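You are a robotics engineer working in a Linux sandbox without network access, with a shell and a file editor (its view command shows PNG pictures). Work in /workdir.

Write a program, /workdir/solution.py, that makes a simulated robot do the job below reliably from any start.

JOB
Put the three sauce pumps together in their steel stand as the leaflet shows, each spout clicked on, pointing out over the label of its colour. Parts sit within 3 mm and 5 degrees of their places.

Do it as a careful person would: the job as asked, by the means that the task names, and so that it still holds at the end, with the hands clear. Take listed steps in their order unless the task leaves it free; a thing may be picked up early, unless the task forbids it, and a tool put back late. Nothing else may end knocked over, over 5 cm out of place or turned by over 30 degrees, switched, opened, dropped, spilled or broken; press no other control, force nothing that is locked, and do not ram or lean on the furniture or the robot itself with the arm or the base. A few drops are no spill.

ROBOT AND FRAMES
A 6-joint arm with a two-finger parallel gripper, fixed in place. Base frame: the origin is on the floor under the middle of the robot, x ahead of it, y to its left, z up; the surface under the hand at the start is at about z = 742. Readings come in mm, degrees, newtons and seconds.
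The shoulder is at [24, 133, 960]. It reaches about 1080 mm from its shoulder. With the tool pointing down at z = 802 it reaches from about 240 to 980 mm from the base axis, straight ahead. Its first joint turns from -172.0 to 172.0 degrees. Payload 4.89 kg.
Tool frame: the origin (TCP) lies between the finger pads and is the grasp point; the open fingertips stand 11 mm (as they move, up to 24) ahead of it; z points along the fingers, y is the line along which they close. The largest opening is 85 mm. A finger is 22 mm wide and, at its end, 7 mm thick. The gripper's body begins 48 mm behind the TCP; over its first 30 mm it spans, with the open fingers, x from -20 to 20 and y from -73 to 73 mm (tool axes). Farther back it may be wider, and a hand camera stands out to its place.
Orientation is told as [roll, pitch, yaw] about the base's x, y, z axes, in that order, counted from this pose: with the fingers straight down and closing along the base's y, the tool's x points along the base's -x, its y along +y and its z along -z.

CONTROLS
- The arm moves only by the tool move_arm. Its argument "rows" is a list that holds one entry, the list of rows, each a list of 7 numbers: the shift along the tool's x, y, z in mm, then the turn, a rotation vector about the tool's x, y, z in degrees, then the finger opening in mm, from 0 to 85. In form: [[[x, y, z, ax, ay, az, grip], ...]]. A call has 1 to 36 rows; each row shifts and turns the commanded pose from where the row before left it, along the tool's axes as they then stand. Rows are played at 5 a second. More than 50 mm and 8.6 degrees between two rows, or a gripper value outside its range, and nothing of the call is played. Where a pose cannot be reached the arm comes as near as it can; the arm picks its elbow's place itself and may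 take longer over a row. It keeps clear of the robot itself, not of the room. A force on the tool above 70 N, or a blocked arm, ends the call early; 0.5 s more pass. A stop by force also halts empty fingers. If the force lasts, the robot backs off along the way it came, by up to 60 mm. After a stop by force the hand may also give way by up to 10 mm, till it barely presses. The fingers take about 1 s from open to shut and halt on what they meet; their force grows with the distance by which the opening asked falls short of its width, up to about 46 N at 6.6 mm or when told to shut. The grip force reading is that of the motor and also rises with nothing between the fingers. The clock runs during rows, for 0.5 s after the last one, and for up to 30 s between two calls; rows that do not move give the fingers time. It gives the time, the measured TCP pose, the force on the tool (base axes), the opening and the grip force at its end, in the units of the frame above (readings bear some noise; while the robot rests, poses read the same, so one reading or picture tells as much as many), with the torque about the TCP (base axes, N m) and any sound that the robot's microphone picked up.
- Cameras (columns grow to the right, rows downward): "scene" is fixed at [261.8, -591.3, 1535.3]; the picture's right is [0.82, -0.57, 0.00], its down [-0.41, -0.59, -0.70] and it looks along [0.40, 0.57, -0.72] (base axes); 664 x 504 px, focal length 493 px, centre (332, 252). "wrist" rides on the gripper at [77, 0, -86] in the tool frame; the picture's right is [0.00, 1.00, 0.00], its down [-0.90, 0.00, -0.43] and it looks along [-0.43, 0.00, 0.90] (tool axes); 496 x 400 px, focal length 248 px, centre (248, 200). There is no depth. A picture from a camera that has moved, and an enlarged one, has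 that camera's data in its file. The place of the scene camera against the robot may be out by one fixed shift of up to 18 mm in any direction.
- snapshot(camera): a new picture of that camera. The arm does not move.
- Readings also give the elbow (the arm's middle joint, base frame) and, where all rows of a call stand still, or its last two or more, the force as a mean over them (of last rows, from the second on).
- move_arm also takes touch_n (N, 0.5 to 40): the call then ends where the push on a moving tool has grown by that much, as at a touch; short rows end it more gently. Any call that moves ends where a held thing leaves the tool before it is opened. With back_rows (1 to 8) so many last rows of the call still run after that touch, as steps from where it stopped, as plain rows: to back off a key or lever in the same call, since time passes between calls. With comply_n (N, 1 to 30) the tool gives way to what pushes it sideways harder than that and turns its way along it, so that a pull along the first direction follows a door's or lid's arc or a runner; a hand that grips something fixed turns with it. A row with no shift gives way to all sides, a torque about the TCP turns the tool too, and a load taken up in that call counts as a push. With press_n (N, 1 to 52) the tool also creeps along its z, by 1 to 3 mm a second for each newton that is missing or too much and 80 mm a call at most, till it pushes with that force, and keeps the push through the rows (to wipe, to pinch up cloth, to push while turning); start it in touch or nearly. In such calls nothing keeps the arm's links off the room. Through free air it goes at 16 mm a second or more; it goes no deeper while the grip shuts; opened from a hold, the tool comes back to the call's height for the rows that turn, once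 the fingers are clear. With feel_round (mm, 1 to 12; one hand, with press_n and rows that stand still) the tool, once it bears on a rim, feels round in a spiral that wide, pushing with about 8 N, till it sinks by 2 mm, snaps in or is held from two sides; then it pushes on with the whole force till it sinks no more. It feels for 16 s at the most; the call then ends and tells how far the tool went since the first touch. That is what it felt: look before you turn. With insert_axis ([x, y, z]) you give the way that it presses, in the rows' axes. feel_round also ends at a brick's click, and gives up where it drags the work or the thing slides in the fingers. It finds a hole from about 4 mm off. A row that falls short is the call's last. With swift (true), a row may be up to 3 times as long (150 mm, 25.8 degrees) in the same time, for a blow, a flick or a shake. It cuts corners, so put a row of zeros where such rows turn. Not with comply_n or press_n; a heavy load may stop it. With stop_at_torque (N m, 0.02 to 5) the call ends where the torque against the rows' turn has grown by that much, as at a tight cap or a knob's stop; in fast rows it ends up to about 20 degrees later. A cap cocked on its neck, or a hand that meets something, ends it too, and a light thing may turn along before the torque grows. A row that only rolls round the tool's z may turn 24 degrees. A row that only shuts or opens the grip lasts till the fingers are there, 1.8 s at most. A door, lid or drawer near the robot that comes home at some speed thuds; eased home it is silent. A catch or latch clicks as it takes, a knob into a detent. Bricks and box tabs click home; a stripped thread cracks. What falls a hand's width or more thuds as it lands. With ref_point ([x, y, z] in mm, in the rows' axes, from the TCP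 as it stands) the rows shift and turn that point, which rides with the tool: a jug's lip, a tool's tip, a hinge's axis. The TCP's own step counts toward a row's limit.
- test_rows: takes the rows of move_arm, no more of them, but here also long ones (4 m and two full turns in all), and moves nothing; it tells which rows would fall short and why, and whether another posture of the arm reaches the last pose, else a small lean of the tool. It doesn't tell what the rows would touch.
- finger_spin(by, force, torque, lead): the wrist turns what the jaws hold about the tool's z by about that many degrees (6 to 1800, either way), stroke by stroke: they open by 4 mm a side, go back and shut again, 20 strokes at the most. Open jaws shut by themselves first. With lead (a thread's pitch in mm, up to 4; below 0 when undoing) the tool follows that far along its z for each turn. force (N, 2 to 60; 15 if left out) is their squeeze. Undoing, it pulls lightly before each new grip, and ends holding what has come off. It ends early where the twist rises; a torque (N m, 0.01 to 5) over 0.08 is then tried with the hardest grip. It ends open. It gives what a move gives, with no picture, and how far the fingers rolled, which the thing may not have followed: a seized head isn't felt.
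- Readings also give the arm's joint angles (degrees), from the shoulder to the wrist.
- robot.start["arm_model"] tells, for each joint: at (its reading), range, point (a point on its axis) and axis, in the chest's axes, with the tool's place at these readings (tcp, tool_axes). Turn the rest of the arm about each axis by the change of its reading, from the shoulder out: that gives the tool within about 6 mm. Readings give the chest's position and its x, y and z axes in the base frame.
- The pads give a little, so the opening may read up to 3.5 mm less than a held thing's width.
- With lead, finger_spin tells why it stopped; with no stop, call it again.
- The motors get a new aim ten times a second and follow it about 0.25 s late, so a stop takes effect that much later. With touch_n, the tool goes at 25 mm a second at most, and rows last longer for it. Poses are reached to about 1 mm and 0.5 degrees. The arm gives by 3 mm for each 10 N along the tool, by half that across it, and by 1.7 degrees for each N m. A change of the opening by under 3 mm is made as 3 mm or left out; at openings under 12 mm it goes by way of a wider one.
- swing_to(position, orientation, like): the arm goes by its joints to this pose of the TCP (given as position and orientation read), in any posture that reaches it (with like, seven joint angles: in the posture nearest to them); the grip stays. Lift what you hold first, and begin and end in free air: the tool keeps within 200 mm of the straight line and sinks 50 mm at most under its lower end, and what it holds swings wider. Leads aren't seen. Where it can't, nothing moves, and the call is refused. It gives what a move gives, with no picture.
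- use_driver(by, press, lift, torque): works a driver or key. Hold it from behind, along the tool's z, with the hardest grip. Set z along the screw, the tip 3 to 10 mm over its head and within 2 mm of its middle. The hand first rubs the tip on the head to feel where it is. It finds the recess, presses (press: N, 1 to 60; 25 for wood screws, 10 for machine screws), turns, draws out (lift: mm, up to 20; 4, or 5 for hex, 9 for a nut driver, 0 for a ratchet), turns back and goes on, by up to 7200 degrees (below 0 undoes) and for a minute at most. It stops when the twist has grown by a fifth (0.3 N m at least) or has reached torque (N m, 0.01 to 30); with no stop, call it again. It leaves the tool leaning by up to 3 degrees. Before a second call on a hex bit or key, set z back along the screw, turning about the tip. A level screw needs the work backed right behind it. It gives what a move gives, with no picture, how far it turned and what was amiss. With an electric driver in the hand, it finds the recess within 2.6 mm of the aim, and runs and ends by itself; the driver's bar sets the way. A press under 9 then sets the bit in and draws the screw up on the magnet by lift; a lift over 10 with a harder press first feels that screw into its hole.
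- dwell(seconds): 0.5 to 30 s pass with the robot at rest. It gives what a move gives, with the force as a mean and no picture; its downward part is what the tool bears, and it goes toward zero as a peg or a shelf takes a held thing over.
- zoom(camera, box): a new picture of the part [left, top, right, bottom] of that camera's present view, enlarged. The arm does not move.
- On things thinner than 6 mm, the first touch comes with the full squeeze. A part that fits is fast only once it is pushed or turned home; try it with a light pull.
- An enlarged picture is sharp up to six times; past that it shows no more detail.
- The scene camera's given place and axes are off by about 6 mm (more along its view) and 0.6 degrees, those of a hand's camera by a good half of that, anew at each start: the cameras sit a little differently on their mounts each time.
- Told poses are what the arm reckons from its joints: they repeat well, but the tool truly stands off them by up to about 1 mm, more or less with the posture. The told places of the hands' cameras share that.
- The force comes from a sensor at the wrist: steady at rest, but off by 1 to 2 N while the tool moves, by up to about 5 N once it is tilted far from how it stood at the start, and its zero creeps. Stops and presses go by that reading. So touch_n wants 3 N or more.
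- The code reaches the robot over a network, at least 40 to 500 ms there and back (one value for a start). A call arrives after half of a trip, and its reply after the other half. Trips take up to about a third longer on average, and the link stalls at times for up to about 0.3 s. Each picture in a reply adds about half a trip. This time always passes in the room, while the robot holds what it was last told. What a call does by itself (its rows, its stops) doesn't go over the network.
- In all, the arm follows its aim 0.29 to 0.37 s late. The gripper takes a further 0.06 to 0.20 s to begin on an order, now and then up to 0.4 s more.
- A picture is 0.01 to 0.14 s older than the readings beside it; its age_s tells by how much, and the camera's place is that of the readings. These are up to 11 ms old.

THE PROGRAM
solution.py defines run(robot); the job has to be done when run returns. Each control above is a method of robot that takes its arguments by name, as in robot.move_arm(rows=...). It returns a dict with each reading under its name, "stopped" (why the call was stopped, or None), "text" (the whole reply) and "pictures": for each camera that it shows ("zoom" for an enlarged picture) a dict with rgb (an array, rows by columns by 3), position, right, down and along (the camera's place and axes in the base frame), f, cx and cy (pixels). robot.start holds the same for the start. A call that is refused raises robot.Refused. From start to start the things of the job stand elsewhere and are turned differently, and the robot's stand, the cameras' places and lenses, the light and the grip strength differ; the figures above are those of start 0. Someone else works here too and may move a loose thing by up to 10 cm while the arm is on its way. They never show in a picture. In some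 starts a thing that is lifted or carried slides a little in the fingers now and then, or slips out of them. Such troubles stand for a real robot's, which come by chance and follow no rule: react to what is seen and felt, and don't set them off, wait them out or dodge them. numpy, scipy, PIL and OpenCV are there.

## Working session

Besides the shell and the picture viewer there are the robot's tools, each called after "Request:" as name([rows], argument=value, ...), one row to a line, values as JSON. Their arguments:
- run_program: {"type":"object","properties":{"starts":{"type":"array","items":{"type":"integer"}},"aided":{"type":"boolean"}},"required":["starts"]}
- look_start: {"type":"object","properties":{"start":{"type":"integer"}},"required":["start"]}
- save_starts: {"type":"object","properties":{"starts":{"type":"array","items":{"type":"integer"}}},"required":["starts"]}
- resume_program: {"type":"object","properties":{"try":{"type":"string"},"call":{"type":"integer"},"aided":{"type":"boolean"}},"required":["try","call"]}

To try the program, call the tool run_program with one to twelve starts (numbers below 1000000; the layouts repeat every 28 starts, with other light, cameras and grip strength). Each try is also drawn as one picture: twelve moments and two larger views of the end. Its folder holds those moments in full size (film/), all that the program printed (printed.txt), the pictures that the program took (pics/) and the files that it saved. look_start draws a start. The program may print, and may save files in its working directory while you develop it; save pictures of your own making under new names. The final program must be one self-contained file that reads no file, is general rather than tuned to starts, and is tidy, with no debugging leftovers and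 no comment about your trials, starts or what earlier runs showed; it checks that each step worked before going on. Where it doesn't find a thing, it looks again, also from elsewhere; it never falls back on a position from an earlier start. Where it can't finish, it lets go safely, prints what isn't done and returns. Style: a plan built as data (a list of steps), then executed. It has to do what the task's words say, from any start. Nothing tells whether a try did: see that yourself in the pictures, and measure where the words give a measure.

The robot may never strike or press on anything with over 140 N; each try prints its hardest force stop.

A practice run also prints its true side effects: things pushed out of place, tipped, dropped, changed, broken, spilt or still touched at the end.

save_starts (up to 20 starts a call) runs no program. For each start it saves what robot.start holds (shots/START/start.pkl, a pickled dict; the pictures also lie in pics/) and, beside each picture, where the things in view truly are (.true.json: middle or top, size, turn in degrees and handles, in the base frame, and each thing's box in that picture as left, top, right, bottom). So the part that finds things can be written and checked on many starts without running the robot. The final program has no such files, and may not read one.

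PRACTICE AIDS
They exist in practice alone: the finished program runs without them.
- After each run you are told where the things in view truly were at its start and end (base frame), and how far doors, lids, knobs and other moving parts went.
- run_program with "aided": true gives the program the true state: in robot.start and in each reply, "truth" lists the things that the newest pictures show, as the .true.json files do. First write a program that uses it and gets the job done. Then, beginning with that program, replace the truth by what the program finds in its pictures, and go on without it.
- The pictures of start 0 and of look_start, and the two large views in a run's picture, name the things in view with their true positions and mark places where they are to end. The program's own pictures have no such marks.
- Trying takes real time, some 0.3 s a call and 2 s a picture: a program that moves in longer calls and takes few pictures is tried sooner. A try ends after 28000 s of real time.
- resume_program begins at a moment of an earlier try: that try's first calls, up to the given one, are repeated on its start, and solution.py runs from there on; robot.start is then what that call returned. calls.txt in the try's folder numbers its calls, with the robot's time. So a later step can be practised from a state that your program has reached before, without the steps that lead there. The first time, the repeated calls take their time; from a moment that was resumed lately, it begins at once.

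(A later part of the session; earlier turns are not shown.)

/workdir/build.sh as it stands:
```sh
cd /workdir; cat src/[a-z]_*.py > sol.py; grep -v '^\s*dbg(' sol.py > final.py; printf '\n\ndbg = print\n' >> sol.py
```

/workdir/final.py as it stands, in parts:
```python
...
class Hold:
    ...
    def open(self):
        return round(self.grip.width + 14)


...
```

```bash
cd /workdir && sed -n 975,1480p final.py
```

```text
        return Picture(data, self.mount, self.white, (hand_shape(round(self.opening)), self.T))

    def scene(self):
        return Picture(self.call("snapshot", camera="scene")["pictures"]["scene"])


# ---------------------------------------------------------------- the bench

TABLE = Shape([box(-1500, 1500, -1500, 1500, -50, 0, shows=False)], mesh=3000), pose(z=TABLE_Z)
CLUTTER = Shape([box(-420, 370, -560, 550, 0, 115, shows=False)], mesh=50)
FAINT, LIKELY, SURE, CERTAIN = 0.2, 0.33, 0.4, 0.55
PERCHES = (3, 14, 30, 50, 100)
DRAINED = {BARREL: -31, PLUNGER: 31}


def apart(A, B, kind):
    """How far two poses of a thing differ, in mm and degrees, up to its symmetry."""
    D = inv(A) @ B
    spin = abs(wrap(heading(D[:, 0]), kind.period)) if kind.period else 0.0
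    return norm(apply(D, kind.shape.centre) - kind.shape.centre), max(tilt(D), spin)


def best_first(things, merit=lambda thing: thing.score):
    return sorted(things, key=merit, reverse=True)


def distinct(fits):
    """The first three of some fits that are worth a look, each at another place."""
    kept = []
    for new in fits:
        if new.score > FAINT and all(norm(new.centre - t.centre) > 50 for t in kept):
            kept.append(new)
    return kept[:3]


class Bench:
    """What stands where, and the looking that keeps it up to date."""

    def __init__(self, arm):
        self.arm, self.scene, self.mat = arm, None, None
        self.fixed, self.unknown, self.labels = [], [], []
        self.stand, self.drainer, self.bars = Thing(STAND), Thing(DRAINER), Thing(BARS)
        self.loose = [Thing(kind, colour=colour if kind is SPOUT else "") for kind in STACK for colour in HUES]
        self.stacks = [[] for _ in BAYS]
        self.overview, self.sweeps = [], itertools.cycle([(0, 400), (45, 350), (-60, 380)])

    @property
    def things(self):
        return [self.stand, self.drainer, *self.loose, *sum(self.stacks, [])]

    def bodies(self, *without):
        """Everything that is known to stand about, but for some things and the held part."""
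        return self.fixed + self.unknown + [t.body for t in (*self.things, self.bars)
                                            if not t.missing and t not in (*without, self.arm.held)]

    def occluders(self, thing):
        """What is sure to hide a thing where it stands in front of it."""
        return self.bodies(thing, *[t for t in self.things if t.lost or t.kind is DRAINER])

    def seat(self, kind, bay):
        """The pose that a part is to have in a bay."""
        T = self.stand.T @ pose(BAYS[bay])
        for below in STACK[:STACK.index(kind) + 1]:
            T = T @ below.seat
        return T

    def seats(self, kind):
        """The seats that are ready for a part of this kind."""
        return [self.seat(kind, bay) for bay, stack in enumerate(self.stacks)
                if kind in STACK and len(stack) == STACK.index(kind)]

    def at_seat(self, kind, T):
        """Whether a pose is in one of those seats, or caught a little above it."""
        offsets = [apply(inv(seat) @ T, kind.shape.centre) - kind.shape.centre for seat in self.seats(kind)]
        return any(norm(offset) < 25 and offset[2] > -4 for offset in offsets)

    def travel(self, goal):
        """Go to a tool pose by a clear way; tells whether there is one."""
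        arm = self.arm
        load = (arm.held.kind.shape, arm.hold.H) if arm.held else None
        way = route(arm.T, goal, round(arm.opening), [TABLE, *self.bodies()], load)
        if way and not arm.move(*way):
            raise Trouble("the arm was stopped on its way")
        return bool(way)

    def view(self, point, distance, yaw=None, slants=(10, 25, 40, 55)):
        """A list with the wrist picture of a point, from the first place that the arm can get to."""
        yaw = heading(point) - 12 if yaw is None else yaw
        for farther, aside, slant in itertools.product((0, 60, 120), (0, 30, -30), slants):
            T = looking_at(point, distance + farther, yaw + aside, slant)
            if room_for(T, round(self.arm.opening), self.bodies()) >= ROOMY - 1 and self.travel(T):
                return [self.arm.picture()]
        return []

    def views(self, point, distance):
        """Pictures from three sides in which a point shows well clear of the fingers."""
        return [picture for yaw in heading(point) + np.array([-12, 58, -82])
                for picture in self.view(point + apply(pose(yaw=yaw), [0.2 * distance, 0, 0]), distance, yaw,
                                         (30, 15, 42, 55))]

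    def sweep(self):
        """Pictures of the whole bench, each time from other places."""
        shift, distance = next(self.sweeps)
        spots = [(-150, y) for y in (-300, -80, 140, 340)] + [(130, y) for y in (350, 140, -100, -330)]
        return [picture for x, y in spots
                for picture in self.view(apply(self.mat, [x + shift, y + shift, 0]), distance)]

    def furnish(self, mat, leaflet=None):
        """Lay out the room round the mat. Wherever a thing may stand unseen, there is an obstacle for now."""
        leaflets = [mat @ pose(174, y) for y in (-160, 100)] if leaflet is None else [leaflet]
        self.fixed = [(ROOM, mat), *[(LEAFLET.shape, T) for T in leaflets]]
        self.mat, self.unknown = mat, [(CLUTTER, mat)]
        self.put(self.bars, mat)

    def find_room(self):
        """Find the mat, and with it the walls."""
        arm, self.scene = self.arm, self.arm.scene()
        pictures = [self.scene]
        for turn in (-30, 60, -30):
            mat = find_mat(pictures)
            if mat is not None:
                return self.furnish(mat)
            arm.move(pose(z=30, yaw=turn) @ arm.T, touch_n=10)
            pictures += [arm.scene(), arm.picture()]
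        raise Trouble("the mat isn't to be seen")

    def find_stand(self):
        """Find the stand and read its labels; the wrist camera is calibrated on it."""
        self.overview = self.sweep()
        mat = find_mat(self.overview)
        self.furnish(self.mat if mat is None else mat)
        for guess in distinct(best_first(self.flat_fits(self.stand, STAND.rests, self.overview, None, 0))):
            close = []
            for turn, slants in ((90, (38, 28)), (180, (12, 25)), (270, (38, 28)), (0, (12, 25))):
                close += self.view(guess.centre, 290, heading(guess.T[:, 0]) + turn, slants)
            mount, T, score = calibrate(close, guess.T)
            if len(close) > 1 and score > 0.58:
                break
        else:
            raise Trouble("the stand isn't to be seen")
        self.arm.white = white_point(self.overview)
        self.overview += close
        for picture in self.overview:
            picture.T, picture.white = picture.told @ mount, self.arm.white
        labels = read_labels(self.overview, T)
        if not labels:
            raise Trouble("the labels can't be read")
        self.put(self.stand, labels[0])
        self.arm.mount, self.labels = mount, labels[1]

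    def find_parts(self):
        """Find the leaflet and the loose parts; from then on the arm may come down among them."""
        mat = fit_mat(self.overview, self.mat)
        self.furnish(mat, find_leaflet(self.scene, self.overview, mat))
        for again in (False, True, True):
            if any(t.lost for t in self.things):
                pictures = self.sweep() if again else self.overview
                self.discover([DRAINER], pictures)
                self.discover(STACK, pictures)
        self.unknown = []

    def examine(self, thing, T, pictures, askew=False, fitter=fit):
        """A thing of this one's kind as it fits the pictures near the pose T."""
        others = self.occluders(thing)
        frame = pose(*apply(T, thing.kind.shape.centre * [1, 1, askew or tilt(T) > 45]))
        slack = [4, 4, 6, 8, 8, 8] if askew else [4, 4, 0.15, 0.5, 0.5, 6]
        T, score = fitter(thing.kind.shape, T, pictures, slack, others, frame,
                          reach=(4, 3, 2, 1.2, 0.8) if self.labels else (6, 4, 3))
        if thing.kind is SPOUT and shows_bore(T, pictures, others):
            score = 0.0
        return Thing(thing.kind, T, score, painted(thing.kind, T, pictures, others), askew=askew)

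    def vacant(self, kind, T, askew=False):
        """Whether such a thing can be there, on this bench and in no other thing's place."""
        centre = apply(T, kind.shape.centre)
        there = apply(inv(self.mat), centre)[:2]
        things = [t for t in self.things if not t.lost and kind is not STAND] + [self.bars] * (not askew)
        return ((there > BENCH_LOW) & (there < BENCH_HIGH)).all() and all(
            shape.gap(apply(inv(at), [centre]))[0] > 4 for shape, at in self.fixed + [t.body for t in things])

    def credible(self, kind, T, askew):
        """Whether a pose is on a vacant place and, if it is askew, borne by some other thing."""
        bearers = [t.body for t in (*self.things, self.bars) if not t.lost]
        return (self.vacant(kind, T, askew) and clearance([(kind.shape, T)], [TABLE, *self.fixed], 0) > -10
                and (not askew or clearance([(kind.shape, raised(T, -6))], bearers, 6) < 6))

    def area(self, near, reach):
        """The middle and the half sizes of the table round a point, or of the whole bench."""
        if near is None:
            return self.mat @ pose(*(BENCH_LOW + BENCH_HIGH) / 2), (BENCH_HIGH - BENCH_LOW) / 2
        return pose(*near[:2], TABLE_Z), (reach, reach)

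    def guesses(self, kind, rest, pictures, near, reach, height=None, earlier=()):
        """Likely poses of a thing that rests so on the table; or, askew, so much above it."""
        area, size = self.area(near, reach)
        cell = 4.0 if kind is STAND else 2.0 if height is None else 3.0
        taken, enough = [], 12 if near is None and height is None else 6
        for T in itertools.islice(spot(kind, rest, pictures, raised(area, height or 0), size, cell, earlier), 200):
            centre = apply(T, kind.shape.centre)
            crowded = sum(norm(centre - c) < kind.shape.radius for c in taken) >= (2 if near is None else 4)
            if not crowded and self.credible(kind, T, height is not None) and painted(kind, T, pictures) is not None:
                taken.append(centre)
                yield T
                if rest.period == 360 and kind is not SPOUT and height is None:
                    yield nudged(T, pose(*centre), [0, 0, 0, 0, 0, 180])
                if len(taken) == enough:
                    return

    def flat_fits(self, thing, rests, pictures, near, reach, earlier=()):
        """Fits of a thing in the drainer or on the table; those that lie on their side get a second look."""
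        kind = thing.kind
        starts = [T for rest in rests for before in ([(), earlier] if earlier else [()])
                  for T in self.guesses(kind, rest, pictures, near, reach, earlier=before)]
        if kind in DRAINED and not self.drainer.lost:
            holes = [self.drainer.T @ pose(DRAINED[kind], y, 4) for y in (-62, 0, 62)]
            starts += [T for T in holes if self.vacant(kind, T)]
        found = [self.examine(thing, T, pictures) for T in starts]
        lying = best_first(t for t in found if abs(tilt(t.T) - 90) < 45 and t.score > FAINT / 2)
        return found + [self.examine(thing, t.T, pictures, fitter=best_fit) for t in lying[:4]]

    def discover(self, kinds, pictures, near=None, least=LIKELY):
        """Look in pictures for lost things of these kinds that rest as usual, near a point or anywhere."""
        lost = [t for t in self.things if t.lost and t.kind in kinds]
        found = [new for kind, thing in {t.kind: t for t in lost}.items()
                 for new in self.flat_fits(thing, [r for r in kind.rests if r.usual], pictures, near, 140)]
        for new in best_first(found):
            like = [t for t in lost if t.lost and t.kind is new.kind and t.colour == new.colour]
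            if like and new.score > least and self.vacant(new.kind, new.T):
                thing = min(like, key=lambda t: 1e3 if t.T is None else norm(t.centre - new.centre))
                self.put(thing, new.T)
                thing.askew = False

    def sightings(self, thing, pictures, near, reach, hint):
        """Fits of a thing that may lie as hint does or anyhow, also on top of others; the best first."""
        def sift(fits):
            kept = [t for t in fits if t.colour == thing.colour and t.score > FAINT / 2
                    and (near is None or abs(t.centre - near)[:2].max() < reach + 30)
                    and (self.credible(kind, t.T, t.askew) or self.at_seat(kind, t.T))]
            for t in kept:
                t.score *= min(1, sum(p.share(*t.body, self.occluders(thing)) for p in pictures))
            return kept

        kind, rests = thing.kind, [rest for rest in thing.kind.rests if not rest.tips]
        found = sift(self.flat_fits(thing, rests, pictures, near, reach, self.overview))
        if hint.T is not None:
            found += sift([self.examine(thing, hint.T, pictures, hint.askew, best_fit)])
        if kind in STACK and not any(thing.merit(t) > CERTAIN for t in found):
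            ways = [*itertools.product(rests, PERCHES), *itertools.product(leanings(kind), [0])]
            starts = [T for rest, height in ways
                      for T in self.guesses(kind, rest, pictures, near, reach, height, self.overview)]
            found += sift(self.examine(thing, T, pictures, True) for T in starts + self.seats(kind))
            found += sift(self.examine(thing, t.T, pictures, True, best_fit) for t in best_first(found)[:3])
        return best_first(found, thing.merit)

    def search(self, thing, pictures, near=None):
        """Fits, from close by, at the places where the pictures most likely show a thing that may lie anyhow."""
        found = []
        for guess in distinct(self.sightings(thing, pictures, near, 220, thing)):
            if not any(thing.merit(t) > SURE + 0.1 for t in found):
                close = self.views(guess.centre, 130 + 1.5 * thing.kind.shape.radius)
                found += self.sightings(thing, close, guess.centre, 40, guess)[:1] if close else []
        return found

    def accept(self, thing, found, least):
        """Take the best of some fits for a lost thing, if it is good enough."""
        for new in best_first(found, thing.merit)[:1]:
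            if thing.merit(new) > least:
                self.put(thing, new.T)
                thing.askew = new.askew
                thing.sighted += [new.T] if thing in self.loose else []

    def put(self, thing, T):
        """Note a thing's new pose; what is in the stand goes along with it."""
        if thing is self.stand and self.labels:
            T = min(T, T @ pose(yaw=180), key=lambda A: -A[:, 0] @ thing.T[:, 0])
            for part in sum(self.stacks, []):
                part.T = T @ inv(thing.T) @ part.T
        thing.T, thing.lost, thing.missing = T, False, False

    def doubt(self, support):
        """Note that the stand, or a part in it, isn't where it was; such a part counts as loose again."""
        self.stand.lost = True
        for stack in self.stacks:
            while support in stack:
                part = stack.pop()
                part.lost, part.suspect = True, False
                self.loose.append(part)
                for below in stack[-1:]:
                    below.suspect = True

    def refresh(self, picture, *without):
        """Check the things that a picture shows well; gives those that are gone from it."""
        gone = []
        for thing in [self.stand, self.drainer, *self.loose]:
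            if thing.lost or thing in without or norm(thing.centre - picture.T[:3, 3]) > 380:
                continue
            if picture.share(*thing.body, self.occluders(thing)) > 0.7:
                new = self.examine(thing, thing.T, [picture], thing.askew)
                if new.score < FAINT:
                    new = self.examine(thing, thing.T, [picture], thing.askew, best_fit)
                if new.score < FAINT:
                    thing.lost = True
                    gone.append(thing)
                elif new.score > SURE and (thing is not self.stand or apart(thing.T, new.T, STAND)[0] > 2):
                    self.put(thing, new.T)
        return gone

    def find_near(self, thing, pictures=()):
        """Look for a lost thing round its last place: in the pictures at hand, then from three sides.

        Gives the fits that were considered.
        """
        near = np.r_[thing.centre[:2], TABLE_Z + 30]
        if pictures:
            self.discover([thing.kind], pictures, near, SURE)
        pictures = self.views(near, 340) if thing.lost else []
        found = self.search(thing, pictures, near) if pictures else []
        self.accept(thing, found, SURE)
        return found

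    def find(self, thing):
        """Look for a lost thing round its last place, and then all over the bench; a weak fit is taken last."""
        found = [] if thing.T is None else self.find_near(thing)
        for least in (SURE, LIKELY):
            if thing.lost:
                found += self.search(thing, self.sweep())
                self.accept(thing, found, least)
        if thing.lost:
            thing.missing = thing in self.loose
            raise Trouble(f"a {thing.name} isn't to be seen")


# ---------------------------------------------------------------- choosing grips

STAND_OFF, LIFT, HOVER = 70.0, 35.0, 22.0
REGRIP = 500.0


@dataclass(eq=False)
class Hold:
    """How a part lies in the fingers: H is its pose in the tool's frame."""
    H: np.ndarray
    grip: Grip
    cost: float

    @property
    def open(self):
        return round(self.grip.width + 14)


@dataclass(eq=False)
class Place:
    """Where a part lies or is to be put, the thing that bears it, how deep it goes in, and whether it tips there."""
    T: np.ndarray
    support: Thing = None
    entry: float = 0.0
    cost: float = 0.0
    tips: bool = False


@lru_cache(maxsize=None)
def holds(kind):
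    """The ways of holding a part, up to its symmetry."""
    found = []
    for grip in kind.grips:
        tip = fingertip(grip.width)
        for turn, lean in itertools.product(grip.turns, grip.leans):
            tool = grip.at @ pose(yaw=turn) @ pose(pitch=-lean) @ DOWN @ pose(z=grip.depth - tip)
            tool = raised(tool, max(0, grip.floor - apply(tool, [[11, 0, tip], [-11, 0, tip]])[:, 2].min()))
            hold = Hold(inv(tool), grip, grip.cost + grip.seats * abs(lean) * (0.6 if lean > 0 else 0.9))
            if clearance([(hand_shape(hold.open), tool)], [(kind.walls or kind.shape, pose())]) > 0.5:
                found.append(hold)
    return found


def alike(kind, T):
    """The poses in which a part lies just as at T."""
    return [T @ pose(yaw=yaw) for yaw in range(0, 360, int(kind.period) or 15)]


def turned_like(kind, T, model):
    """The pose in which a part lies just as at T, turned as nearly as can be like model."""
    spin = heading((inv(T) @ model)[:, 0])
    return T @ pose(yaw=spin - (wrap(spin, kind.period) if kind.period else 0))


def strain(tool):
    """How awkward a tool pose is for the arm."""
    arm = posture(tool)
    if arm is None or abs(arm.roll) > 162:
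        return np.inf
    return 0.08 * abs(arm.roll) + max(0, arm.span - 785) + 0.3 * tilt(tool @ DOWN) + 100 * abs(tool[2, 1])


def access(tool, opening, rise, obstacles, beneath):
    """The cost of taking the hand to a tool pose, and from there back or up by rise."""
    poses = [tool, tool @ pose(z=-STAND_OFF), tool @ pose(z=-STAND_OFF / 2), raised(tool, rise)]
    cost, room = max(map(strain, poses)), ROOMY
    if cost == np.inf or clearance([(hand_shape(opening), tool)], beneath) < 1:
        return np.inf
    for T in poses:
        room = min(room, room_for(T, opening, obstacles))
        if room < 2:
            return np.inf
    return cost + 0.25 * (ROOMY - room) ** 2


def cheapest(options, rough, exact):
    """The least exact cost and its option, trying the options in the order of a lower bound."""
    best, choice = np.inf, None
    for bound, option in sorted(((rough(o), o) for o in options), key=lambda pair: pair[0]):
        if bound >= best - 3:
            break
        cost = exact(option)
        if cost < best:
            best, choice = cost, option
    return best, choice


class Transfer:
    """The ways of taking a part from where it lies to a goal, if need be without some of its neighbours."""

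    def __init__(self, bench, part, goal, without=()):
        self.bench, self.part, self.kind, self.goal = bench, part, part.kind, goal
        seated = norm((part.T - goal.T)[:2, 3]) < 25
        self.here = Place(part.T, goal.support, goal.entry) if seated else Place(part.T)
        self.amid = [*without, bench.bars] if clearance([part.body], [bench.bars.body]) < -3 else [*without]

    def cost(self, place, hold, T):
        """The cost of having the hand on the part while that has the pose T at a place."""
        beneath = [TABLE] + ([place.support.body] if place.support else [])
        obstacles = self.bench.bodies(self.part, place.support, *self.amid * (place is self.here))
        return access(T @ inv(hold.H), hold.open, max(LIFT, place.entry + HOVER), obstacles, beneath)

    def at(self, place, hold):
        """The least cost of having the hand on the part at a place, and the part's pose then."""
        return cheapest(alike(self.kind, place.T), lambda T: strain(T @ inv(hold.H)),
                        lambda T: self.cost(place, hold, T))

    def direct(self):
        """The cost and the hold of the best single move to the goal."""
        def rough(hold):
            return hold.cost + sum(min(strain(T @ inv(hold.H)) for T in alike(self.kind, place.T))
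                                   for place in (self.here, self.goal))

        def exact(hold):
            taking = self.at(self.here, hold)[0]
            return taking if taking == np.inf else hold.cost + taking + self.at(self.goal, hold)[0]

        return cheapest([hold for hold in holds(self.kind) if hold.grip.seats], rough, exact)

    def stopovers(self):
        """For each of a few free spots on the table, the ways in which the part can be set down there."""
        points = apply(self.bench.mat, list(itertools.product(range(-330, 121, 30), range(-350, 421, 35), [8])))
        room = np.min([shape.gap(apply(inv(T), points)) for shape, T in self.bench.bodies(self.part)], axis=0)
        reach = norm((points - SHOULDER)[:, :2], axis=1)
        rank = 4 * np.minimum(room, 150) - 2 * np.maximum(abs(reach - 560) - 120, 0)
        rank -= 0.2 * norm(points - self.part.centre, axis=1)
        spots = []
        for k in np.argsort(-rank):
            if room[k] > self.kind.shape.radius + 10 and all(norm(points[k] - p) > 80 for p in spots):
                spots.append(points[k])
        return [[Place(raised(self.kind.resting(rest, yaw, x, y), TABLE_Z), cost=REGRIP + rest.cost, tips=rest.tips)
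                 for rest in self.kind.rests if rest.cost < np.inf for yaw in range(0, int(rest.period) or 1, 30)]
                for x, y, _ in spots[:4]]

    def first_move(self):
        """The hold and the place of the next move: to the goal, or to where the part can be regripped."""
        hold = self.direct()[1]
        if hold:
            return hold, self.goal
        options = holds(self.kind)
        gripping = np.array([hold.cost for hold in options])
        taking = gripping + [self.at(self.here, hold)[0] for hold in options]
        seating = np.array([self.at(self.goal, hold)[0] if hold.grip.seats else np.inf for hold in options])
        for stops in self.stopovers() if taking.min() < np.inf else ():
            there = np.array([[np.inf if stop.tips and hold.grip.seats else self.at(stop, hold)[0]
                               for hold in options] for stop in stops])
            onward, tips = seating, [stop.tips for stop in stops]
            for _ in range(3):
                from_stop = np.where(tips, REGRIP, (there + gripping + onward).min(1)) + [stop.cost for stop in stops]
                onward = np.minimum(seating, (there + from_stop[:, None]).min(0))
            total = taking + there + from_stop[:, None]
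            if total.min() < np.inf:
                s, h = np.unravel_index(np.argmin(total), total.shape)
                return options[h], stops[s]
        return None, None

    def taking(self, T):
        """The least cost of gripping the part, if it lay at T."""
        return cheapest(holds(self.kind), lambda h: h.cost, lambda h: h.cost + self.at(Place(T), h)[0])[0]


# ---------------------------------------------------------------- dragging

KERB = Shape([Solid(165, 390, 15, -50, 50)], spacing=500, mesh=500)


def top_of(part, point):
    """The part's highest point within 60 mm above a point."""
    plumb = point + np.arange(60, 0, -0.5)[:, None] * UP
    return plumb[np.argmax(part.kind.shape.gap(apply(inv(part.T), plumb)) < 0.2)]


def pressing_holds(part):
    """Ways of dragging a low part under the shut fingertips: the opening, the tool's pose, and no sense of turning."""
```

```bash
cd /workdir && sed -n 1480,2001p final.py
```

```text
    """Ways of dragging a low part under the shut fingertips: the opening, the tool's pose, and no sense of turning."""
    top = top_of(part, apply(part.T, part.kind.shape.solids[0].corners.mean(0)))
    for yaw, lean in itertools.product(ALL_ROUND, (0, *both_ways(15, 30, 45))):
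        tool = pose(*top, yaw=yaw) @ pose(pitch=-lean) @ DOWN @ pose(-11 * np.sign(lean), 0, -fingertip(0))
        if clearance([(hand_shape(0), raised(tool, 5))], [part.body]) > 2:
            yield 0, tool, 0


def turning_holds(part):
    """Ways of dragging a fallen pot: the opening, the tool's pose, and the sense in which that turns it.

    One fingertip presses on its top near a corner; the other reaches down beside it and pushes it round.
    """
    shape, ahead = part.kind.shape, heading(part.T[:, np.argmin(abs(part.T[2, :3]))])
    for side, sense, lean in itertools.product((0, 90, 180, 270), SIDES, (0, *both_ways(18, 34))):
        frame = pose(*part.centre, yaw=ahead + side)
        depth, width, _ = apply(inv(frame) @ part.T, shape.corners).max(0)
        top = top_of(part, apply(frame, [depth - 19, sense * (22 - width), 0]))
        opening = round(1.5 * width - 10)
        slope = sense * np.degrees(np.arcsin(17 / opening))
        fingertip_corner = pose(11 * np.sign(lean), -sense * opening / 2, fingertip(opening))
        for skew in range(12, 50, 4):
            tool = (pose(*top, yaw=ahead + side - sense * skew) @ pose(roll=-slope) @ pose(pitch=-lean) @ DOWN
                    @ inv(fingertip_corner))
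            if clearance([(hand_shape(opening), raised(tool, 5))], [part.body]) > 3:
                yield opening, tool, sense
                break


def plan_drag(bench, part):
    """The drag that does most to make a part grippable, or None.

    Gives the opening, the tool's poses on the way, and the pose that the part is to have then.
    """
    transfer, shape, bodies = Transfer(bench, part, Place(part.T)), part.kind.shape, bench.bodies(part)
    fallen_pot = part.kind is POT and tilt(part.T) > 45
    if not fallen_pot and part.kind not in (LID, SPOUT):
        return None
    fences = [(body, min(room - 1.5, 3)) for body in [*bodies, (KERB, bench.mat)]
              if (room := clearance([part.body], [body])) > -6 or body[0] is not KERB]

    def way_to_go(T):
        centre = apply(T, shape.centre)
        return (abs(wrap(heading(T[:, 2]) - heading(SHOULDER - centre))) + 0.2 * abs(norm(centre - SHOULDER) - 600)
                - 0.5 * clearance([(shape, T)], bodies, 60))

    @lru_cache(maxsize=None)
    def way(x, y, turn):
        """The motions that shift the part by x, y and then turn it, or None where something is in the way."""
        if turn:
            before = way(x, y, turn - np.sign(turn) * 15)
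            motions = [pose(*part.centre + [x, y, 0], yaw=turn) @ pose(*-part.centre)]
        else:
            before, motions = [], [pose(*shift) for shift in np.linspace(0, [x, y], int(np.hypot(x, y) / 20) + 2)[1:]]
        clear = before is not None and all(clearance([(shape, M @ part.T)], [body], 4) > least
                                           for M in motions for body, least in fences)
        return before + motions if clear else None

    def cost(move):
        T = way(*move)[-1] @ part.T
        left, effort = way_to_go(T), 0.1 * np.hypot(*move[:2]) + 0.2 * abs(move[2])
        return effort + min(transfer.taking(T), REGRIP + 3 * left if left < way_to_go(part.T) - 10 else np.inf)

    shifts, turns = (0, *both_ways(20, 45, 80, 125)), range(-120, 121, 30) if fallen_pot else [0]
    costs = {move: cost(move) for move in itertools.product(shifts, shifts, turns) if way(*move)}
    starts = sorted((h for h in (turning_holds if fallen_pot else pressing_holds)(part)
                     if access(h[1], h[0], LIFT, bodies, [TABLE]) < np.inf), key=lambda h: strain(h[1]))
    for move in sorted((m for m in costs if costs[m] < np.inf), key=costs.get):
        for opening, tool, sense in starts:
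            poses = [tool] + [M @ tool for M in way(*move)]
            if (sense * move[2] >= 0 and max(map(strain, poses)) < np.inf
                    and access(poses[-1], opening, LIFT, bodies, [TABLE]) < np.inf
                    and all(room_for(T, opening, bodies) > 2 for T in poses)):
                return opening, poses, way(*move)[-1] @ part.T
    return None


# ---------------------------------------------------------------- handling parts

JIGGLES = ((0, -1, 8), (1, 0, -8), (0, 1, 15), (-1, 0, -15), (0, -1.5, 22), (0, 1.5, -22))


class Worker:
    """Takes parts to their places, and sees that they sit there."""

    def __init__(self, robot):
        self.arm = Arm(robot)
        self.bench = Bench(self.arm)
        self.chosen = {}

    def place_of(self, kind, bay):
        bench = self.bench
        return Place(bench.seat(kind, bay), [bench.stand, *bench.stacks[bay]][STACK.index(kind)], kind.entry)

    def choose(self, kind, bay):
        """The part that was begun with for this bay, else the one that is easiest to take there."""
        bench = self.bench
        if (kind, bay) not in self.chosen:
            parts = [t for t in bench.loose if t.kind is kind and t.colour in ("", bench.labels[bay])
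                     and t not in self.chosen.values()]
            goal = self.place_of(kind, bay)
            self.chosen[kind, bay] = min(parts, key=lambda t: (t.lost, t.lost or Transfer(bench, t, goal).direct()[0]))
        if self.chosen[kind, bay].lost:
            bench.find(self.chosen[kind, bay])
        return self.chosen[kind, bay]

    def approach(self, part, goal):
        """Bring the open hand over a part that is seen to be there; gives the hold and the next place."""
        arm, bench = self.arm, self.bench
        for attempt in range(5):
            transfer = Transfer(bench, part, goal())
            hold, place = transfer.first_move()
            if hold is None:
                raise Stuck(f"there is no way to grip the {part.name}")
            part.T = before = transfer.at(transfer.here, hold)[1]
            arm.grip = hold.open
            if not bench.travel(part.T @ inv(hold.H) @ pose(z=-STAND_OFF)):
                raise Trouble(f"there is no way to the {part.name}")
            picture = arm.picture()
            gone = bench.refresh(picture, part)
            new = bench.examine(part, part.T, [picture], part.askew, best_fit)
            if new.score > LIKELY and new.colour not in (None, part.colour):
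                for spout in bench.loose:
                    spout.lost |= spout.colour in (new.colour, part.colour)
            elif new.score > LIKELY:
                part.T = turned_like(part.kind, new.T, before)
            else:
                part.lost = True
                gone.append(part)
            for thing in gone:
                bench.find_near(thing, [] if attempt else [picture])
            if part.lost:
                bench.find(part)
            elif not gone and max(apart(before, part.T, part.kind)) < 6:
                if transfer.cost(transfer.here, hold, part.T) < np.inf:
                    return hold, place
        raise Trouble(f"the {part.name} doesn't stay where it is seen")

    def drag(self, part, opening, poses, goal):
        """Drag a part over the table under a fingertip, and find it again."""
        arm = self.arm
        arm.grip = opening
        if not self.bench.travel(poses[0] @ pose(z=-STAND_OFF)):
            raise Trouble(f"there is no way to the {part.name}")
        part.lost = True
        arm.move(raised(poses[0], 10), step=10, touch_n=6)
        arm.move(raised(poses[0], -6), step=3, touch_n=4)
        height = (arm.T - poses[0])[2, 3]
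        if abs(height) < 5 and arm.move(*[raised(T, height - 5) for T in poses], step=10, touch_n=20):
            part.T = goal
        arm.move(raised(arm.T, 12), step=6)
        arm.move(arm.T @ pose(z=-STAND_OFF), step=15)
        self.bench.find(part)

    def free(self, part):
        """Make a part grippable: drag it to a better place, or else set aside a neighbour that is in the way."""
        bench = self.bench
        dragging = plan_drag(bench, part)
        if dragging:
            return self.drag(part, *dragging)
        gaps = {t: clearance([t.body], [part.body], 200) for t in bench.loose if t is not part and not t.missing}
        near = sorted((t for t in gaps if gaps[t] < 200), key=gaps.get)
        for count, thing in enumerate(near, 1):
            if Transfer(bench, part, Place(part.T), near[:count]).taking(part.T) == np.inf:
                continue
            if thing.lost:
                return bench.find(thing)
            for places in Transfer(bench, thing, Place(thing.T)).stopovers()[:1]:
                with contextlib.suppress(Stuck):
                    return self.set_down(self.pick_up(thing, lambda: places[0]))
        part.lost = True
        raise Trouble(f"the {part.name} can't be got at")

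    def grip(self, part, hold):
        """Put the fingers round a part, see that it is still there, and close them."""
        arm = self.arm
        tool = part.T @ inv(hold.H)
        arm.move(tool @ pose(z=-STAND_OFF + 5))
        if not arm.move(tool, step=10, touch_n=6):
            part.lost = True
            raise Trouble(f"the fingers met something at the {part.name}")
        seen = self.bench.examine(part, part.T, [arm.picture()], part.askew)
        if seen.score < FAINT or max(apart(part.T, seen.T, part.kind)) > 5:
            part.lost = True
            raise Trouble(f"the {part.name} isn't between the fingers")
        arm.tare = arm.force[2]
        arm.fingers(hold.grip.width - part.kind.squeeze)
        if not -3.6 < arm.opening - hold.grip.width < 2.5:
            part.lost = True
            raise Trouble(f"the fingers didn't close on the {part.name}")
        arm.held, arm.hold, part.sighted = part, Hold(inv(arm.T) @ part.T, hold.grip, hold.cost), []

    def pick_up(self, part, goal):
        """Lift a part that is bound for the place goal(); gives the place where it is to go first.

        A barrel that has shifted along with its lid first draws that back over the pot.
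        """
        hold, place = self.approach(part, goal)
        self.grip(part, hold)
        if part.kind is BARREL and place.support and self.bench.at_seat(BARREL, part.T):
            seat = turned_like(BARREL, place.T, part.T)
            self.move_part(raised(seat, (part.T - seat)[2, 3] + 3), step=4, touch_n=15)
        if not self.arm.move(raised(self.arm.T, LIFT), step=8, touch_n=15):
            raise Trouble(f"the {part.name} is caught")
        return place

    def release(self):
        arm = self.arm
        arm.held.T, arm.held.askew, arm.held = arm.in_hand, False, None
        arm.fingers(arm.hold.open)
        arm.move(arm.T @ pose(z=-STAND_OFF), step=15)

    def close_up(self, *points):
        return self.arm.picture(np.vstack([apply(self.arm.in_hand, self.arm.held.kind.shape.corners), *points]))

    def measure_hold(self, picture):
        """Find in a picture how the held part lies in the fingers."""
        arm, part = self.arm, self.arm.held
        pads = arm.T @ pose(z=fingertip(arm.opening) - arm.hold.grip.depth)
        fits = []
        for swing in (0, *both_ways(15, 30)):
            if not any(score > CERTAIN for _, score in fits):
                fits.append(best_fit(part.kind.shape, nudged(arm.in_hand, pads, [0, 0, 0, 0, swing, 0]), [picture],
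                                     [3, 1, 3, 1, 3, 4], self.bench.bodies(), pads))
        T, score = max(fits, key=lambda f: f[1] + 0.08 * (f is fits[0]))
        if score < LIKELY:
            raise Trouble(f"the {part.name} isn't to be made out in the fingers")
        arm.hold.H = inv(arm.T) @ T

    def blind_way(self):
        """The direction in which the camera can't place the seat under the held part, if it sees that edge on."""
        sight = unit(apply(self.arm.in_hand, -HOVER * UP) - (self.arm.T @ CAMERA)[:3, 3])
        return sight[:2] * (sight[2] > -0.33)

    def measure_seat(self, picture, bay):
        """Fit the stand and the part that is to bear the held one; gives the pose of its seat."""
        arm, bench, kind = self.arm, self.bench, self.arm.held.kind
        support = self.place_of(kind, bay).support
        for thing in () if self.blind_way().any() else dict.fromkeys([bench.stand, support]):
            others = [(kind.shape, arm.in_hand), *bench.bodies(thing)]
            T, score = fit(thing.kind.shape, thing.T, [picture], [2, 2, 0.02, 0.01, 0.01, 0.3], others,
                           reach=(2.5, 1.8, 1.2, 0.7, 0.5))
            if score < (CERTAIN if thing.suspect else FAINT) and picture.share(*thing.body, others) > 0.15:
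                bench.doubt(thing)
                raise Trouble(f"the {thing.name} that is to bear the {arm.held.name} has moved")
            if score > LIKELY:
                bench.put(thing, T)
        T = self.place_of(kind, bay).T
        if support is not bench.stand:
            T[:2, 3] = (support.T @ kind.seat)[:2, 3]
        return turned_like(kind, T, arm.in_hand)

    def move_part(self, *poses, **options):
        return self.arm.move(*[T @ inv(self.arm.hold.H) for T in poses], **options)

    def carry(self, place):
        """Bring the held part over a place; gives the pose that it is to have there."""
        arm = self.arm
        _, T = Transfer(self.bench, arm.held, place).at(place, arm.hold)
        if T is None or not self.bench.travel(raised(T, place.entry + HOVER) @ inv(arm.hold.H)):
            raise Trouble(f"there is no way to the place of the {arm.held.name}")
        arm.tare = arm.force[2]
        return T

    def lower(self, force, *poses):
        """Lower the held part through poses till it meets a force."""
        self.move_part(*poses, step=4, touch_n=force)
        self.arm.ease()

    def set_down(self, place):
        T = self.carry(place)
        self.measure_hold(self.close_up())
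        self.move_part(raised(T, HOVER))
        self.lower(5, raised(T, -6))
        part = self.arm.held
        self.release()
        if place.tips:
            part.lost = True
            self.bench.find(part)

    def line_up(self, bay):
        """Bring the held part right over its seat; gives its pose there."""
        arm, kind = self.arm, self.arm.held.kind
        T = self.carry(self.place_of(kind, bay))
        for _ in range(4):
            picture = self.close_up(apply(T, mouth(45, 45, 0, kind.entry)))
            self.measure_hold(picture)
            T = self.measure_seat(picture, bay)
            hover = raised(T, kind.entry + HOVER)
            off = max(apart(hover, arm.in_hand, kind))
            if off > 10:
                T = self.carry(self.place_of(kind, bay))
                continue
            self.move_part(hover)
            if off < 3:
                return T
        raise Trouble(f"the {arm.held.name} can't be lined up")

    def insert(self, bay):
        """Put the held part into its seat, as far as the grip can push it."""
        arm, kind = self.arm, self.arm.held.kind
        home = min(4.5, 0.36 * kind.entry)
        for farther, last in ((0, False), (3, False), (-3, True)):
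            T = self.line_up(bay)
            T = pose(*farther * self.blind_way()) @ T
            self.lower(8, raised(T, -5))
            short = (arm.in_hand - T)[2, 3]
            if kind.push and short < kind.entry - 3:
                self.lower(30, raised(T, -9))
                short = (arm.in_hand - T)[2, 3]
                if last:
                    return
            for x, y, spin in () if kind.push else JIGGLES:
                if short < home or short > kind.entry - 4:
                    break
                aside = T @ pose(x, y, yaw=spin * (kind.period == 0))
                self.move_part(raised(aside, short + 2.5))
                self.lower(8, raised(aside, short - 6), raised(T @ pose(yaw=spin * (kind.period == 0)), -5))
                short = (arm.in_hand - T)[2, 3]
            if short < home:
                return
            arm.move(raised(arm.T, kind.entry + HOVER - short), step=10)
        self.bench.doubt(self.place_of(kind, bay).support)
        raise Trouble(f"the {arm.held.name} doesn't go in")

    def centre(self, bay):
        """Shift and turn the held part within its seat's play till it is right at its place."""
        arm, kind = self.arm, self.arm.held.kind
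        for _ in range(4):
            now = arm.in_hand
            place = turned_like(kind, self.place_of(kind, bay).T, now)
            shift, spin = (place - now)[:2, 3], heading((inv(now) @ place)[:, 0])
            if norm(shift) < 0.6 and abs(spin) < 1 and arm.push < 4:
                break
            self.move_part(pose(*shift, GIVE * max(arm.push - 1, 0)) @ now @ pose(yaw=spin))

    def put_in(self, part, bay):
        """Take a part to its seat, regripping it on the way if need be."""
        for _ in range(7):
            try:
                place = self.pick_up(part, lambda: self.place_of(part.kind, bay))
            except Stuck:
                self.free(part)
                continue
            if place.support:
                self.arm.heard = ""
                self.insert(bay)
                part.clicked = "snap" in self.arm.heard
                self.centre(bay)
                return self.release()
            self.set_down(place)
        raise Trouble(f"the {part.name} can't be gripped so that it goes in")

    def true_up(self, part, bay):
        """Grip a seated part again and centre it."""
        self.grip(part, self.approach(part, lambda: self.place_of(part.kind, bay))[0])
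        try:
            self.measure_hold(self.close_up())
            self.centre(bay)
        finally:
            if self.arm.held:
                self.release()

    def press(self, part, bay):
        """Push a part home with the shut fingertips."""
        arm = self.arm
        top = apply(part.T, [0, 0, part.kind.shape.high[2]])
        home = apply(self.place_of(part.kind, bay).T, [0, 0, part.kind.shape.high[2]])
        tools = [pose(*top, yaw=yaw) @ DOWN @ pose(z=-fingertip(0)) for yaw in ALL_ROUND]
        _, tool = cheapest(tools, strain, lambda T: access(raised(T, home[2] - top[2]), 0, LIFT,
                                                           self.bench.bodies(part), [TABLE]))
        arm.fingers(0)
        if tool is None or not self.bench.travel(raised(tool, 25)):
            raise Trouble(f"there is no way to press the {part.name}")
        arm.heard, arm.tare = "", arm.force[2]
        arm.move(raised(tool, home[2] - top[2] - 15), step=4, touch_n=8)
        arm.play([np.zeros(6)] * 8, press_n=part.kind.push)
        arm.ease()
        part.T = raised(part.T, max(home[2] - top[2], (arm.T - tool)[2, 3]))
        part.clicked = part.clicked or "snap" in arm.heard
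        arm.move(raised(arm.T, 60), step=15)

    def remedy(self, part, bay, leeway):
        """Look how a part sits; gives what has to be done about it, or None where it sits well."""
        kind, place = part.kind, self.place_of(part.kind, bay).T
        if norm((part.T - place)[:2, 3]) > 10:
            return self.put_in
        pictures, part.T = [], turned_like(kind, part.T, place)
        if norm(self.arm.T[:3, 3] - apply(place, [0, 0, kind.shape.high[2]])) < 110:
            pictures.append(self.arm.picture(apply(place, kind.shape.corners)))
        for closely in (False, True)[not pictures:]:
            if closely:
                pictures += self.bench.view(part.centre, 200, slants=(45, 30))
            starts = [part.T] + [raised(place, z) for z in np.arange(0, kind.entry + 5, 5) if closely]
            slack, others = [2, 2, 3, 1, 1, 4], self.bench.bodies(part)
            T, _ = max((fit(kind.shape, T, pictures, slack, others) for T in starts), key=lambda f: f[1])
            T, score = best_fit(kind.shape, T, pictures, slack, others, T @ pose(z=kind.shape.centre[2]))
            T = turned_like(kind, T, place)
            x, y, z = apply(inv(place) @ T, kind.shape.centre) - kind.shape.centre
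            seated = score > LIKELY and z < 2.5 and tilt(inv(place) @ T) < 2.5
            centred = np.hypot(x, y) < leeway and apart(place, T, kind)[1] < 1.6 * leeway
            if seated and (centred or kind is SPOUT and not part.clicked):
                break
        if score <= LIKELY:
            part.lost = True
            raise Trouble(f"the {part.name} isn't to be seen in its place")
        part.T, part.askew = (T @ pose(z=-z), False) if seated else (T, True)
        if not seated:
            return self.press if kind.push and z < kind.entry - 3 else self.put_in
        if kind is SPOUT and not part.clicked:
            return self.press
        return None if centred else self.true_up

    def fit_part(self, kind, bay):
        """Put a part of this kind in its place in a bay, and go on till it is seen to sit well."""
        if self.bench.stand.lost:
            self.bench.find(self.bench.stand)
        for below in STACK[len(self.bench.stacks[bay]):STACK.index(kind)]:
            self.fit_part(below, bay)
        part, leeway = self.choose(kind, bay), 1.8
        for _ in range(6):
            remedy = self.remedy(part, bay, leeway)
            if remedy is None:
                part.sighted = []
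                if part in self.bench.loose:
                    self.bench.loose.remove(part)
                    self.bench.stacks[bay].append(part)
                return
            remedy(part, bay)
            leeway = min(leeway + 0.5 * (remedy == self.true_up), 2.8)
        raise Trouble(f"the {part.name} doesn't sit")

    def put_aside(self):
        """Set the held part down on a free spot, or else on whatever is under it."""
        arm = self.arm
        arm.held.T = arm.in_hand
        transfer = Transfer(self.bench, arm.held, Place(arm.in_hand))
        for places in transfer.stopovers():
            _, place = cheapest(places, lambda p: p.cost, lambda p: p.cost + transfer.at(p, arm.hold)[0])
            if place and self.bench.travel(raised(transfer.at(place, arm.hold)[1], 2 * HOVER) @ inv(arm.hold.H)):
                break
        self.lower(5, raised(arm.in_hand, TABLE_Z - 20 - apply(arm.in_hand, arm.held.kind.shape.corners)[:, 2].min()))
        part = arm.held
        self.release()
        part.lost = True

    def recover(self):
        """Get the hand empty and clear."""
        arm = self.arm
        for _ in range(3):
            try:
                if arm.held:
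                    self.put_aside()
                elif room_for(arm.T, round(arm.opening), [TABLE, *self.bench.bodies()]) < ROOMY - 1:
                    if arm.opening > arm.grip + 1.5:
                        arm.fingers(arm.opening + 12)
                    arm.move(arm.T @ pose(z=-STAND_OFF), step=15)
                return
            except Trouble as trouble:
                print(f"Trouble (free the hand): {trouble}.")

    def withdraw(self):
        """Take the hand up and away from the work."""
        if not any(self.bench.travel(overhead(self.arm.T, TABLE_Z + z, inward))
                   for z in (340, 300, 400) for inward in (60, 0)):
            raise Trouble("there is no way up")


# ---------------------------------------------------------------- the plan

@dataclass
class Step:
    """What is to be done, and the action that does it and checks it.

    Stages are taken in their order; the order within a stage is free.
    """
    stage: str
    what: str
    action: Callable
    arguments: tuple = ()


def make_plan(worker):
    bench, bays = worker.bench, range(len(BAYS))
    return [Step("room", "find the bench", bench.find_room),
            Step("stand", "find the stand and read its labels", bench.find_stand),
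            Step("parts", "find the parts", bench.find_parts),
            *(Step(kind.name, f"fit the {kind.name} of pump {bay + 1}", worker.fit_part, (kind, bay))
              for kind in STACK for bay in bays),
            *(Step("check", f"look over pump {bay + 1}", worker.fit_part, (SPOUT, bay)) for bay in bays)]


def carry_out(step, worker):
    """Try a step a few times, each time from an empty hand; tells whether it got done."""
    for _ in range(3):
        try:
            step.action(*step.arguments)
            return True
        except Trouble as trouble:
            print(f"Trouble ({step.what}): {trouble}.")
            worker.recover()
    return False


def execute(plan, worker):
    """Work through a plan, coming back once to what failed in a stage; gives the steps left undone."""
    left = list(plan)
    for _, stage in itertools.groupby(plan, key=lambda step: step.stage):
        steps = list(stage)
        for step in steps * 2:
            if step in left and carry_out(step, worker):
                left.remove(step)
        if any(step in left for step in steps):
            break
    return left


def run(robot):
    worker = Worker(robot)
    left = execute(make_plan(worker), worker)
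    left += execute([Step("end", "take the hand away", worker.withdraw)], worker)
    print("Not done: " + "; ".join(step.what for step in left) + "." if left else "All three pumps are together.")
```

```bash
cd /workdir && sh build.sh && cp final.py solution.py && cp final.py tmp/final_052.py && python -c "import ast,sys; ast.parse(open('solution.py').read()); print('ok')"; grep -nE "open\(|pickle|truth|dbg|import " solution.py; cat judge.py | head -60; ls runs | tail -3
```

```text
ok
8:import contextlib
9:import itertools
10:from dataclasses import dataclass, field
11:from functools import lru_cache
12:from typing import Callable
14:import cv2
15:import numpy as np
16:from numpy.linalg import inv, norm
17:from scipy.spatial.transform import Rotation
1321:    def open(self):
import sys,pickle,numpy as np
Z={'pot':28,'lid':80,'barrel':53,'plunger':100.7,'spout':156}
def judge(log):
    stand=None; last={}
    for n,k,r in log:
        T=r.get('truth') or []
        for t in T:
            if 'stand' in t['name']: stand=t
        if not stand: continue
        a=np.radians(stand['yaw']); R=np.array([[np.cos(a),np.sin(a)],[-np.sin(a),np.cos(a)]])
        for t in T:
            kind=t['name'].split()[-1]
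            if kind not in Z: continue
            d=np.array(t['centre'])-stand['centre']; x,y=R@d[:2]
            bay=int(round(x/86.1))
            if abs(bay)>1 or abs(y)>60 or abs(d[2]-Z[kind])>8: continue
            y0={'pot':0,'lid':0,'barrel':-22.2,'plunger':-22.2,'spout':-44.8}[kind]
            last[kind,bay]=(x-86.1*bay,y-y0,d[2]-Z[kind],(t['yaw']-stand['yaw']+90)%180-90 if kind in('pot','lid','spout') else 0,t['tilt'])
    return last
def brief(log):
    last=judge(log); o=[]
    for k in Z:
        v=np.array([last[k,b] for b in(-1,0,1) if (k,b) in last])
        if len(v): o.append(f"{k[:3]} "+'/'.join('%.1f'%np.hypot(*r[:2]) for r in v)+f" z{abs(v[:,2]).max():.0f} a{abs(v[:,3:]).max():.0f}")
    return '; '.join(o)
if __name__=='__main__':
    for f in sys.argv[1:]:
        log=pickle.load(open(f+'/log.pkl','rb')); print(f[5:],'t%.0f'%log[-1][2].get('time_s',0),brief(log))
051_start168
051_start169
051_start170
```

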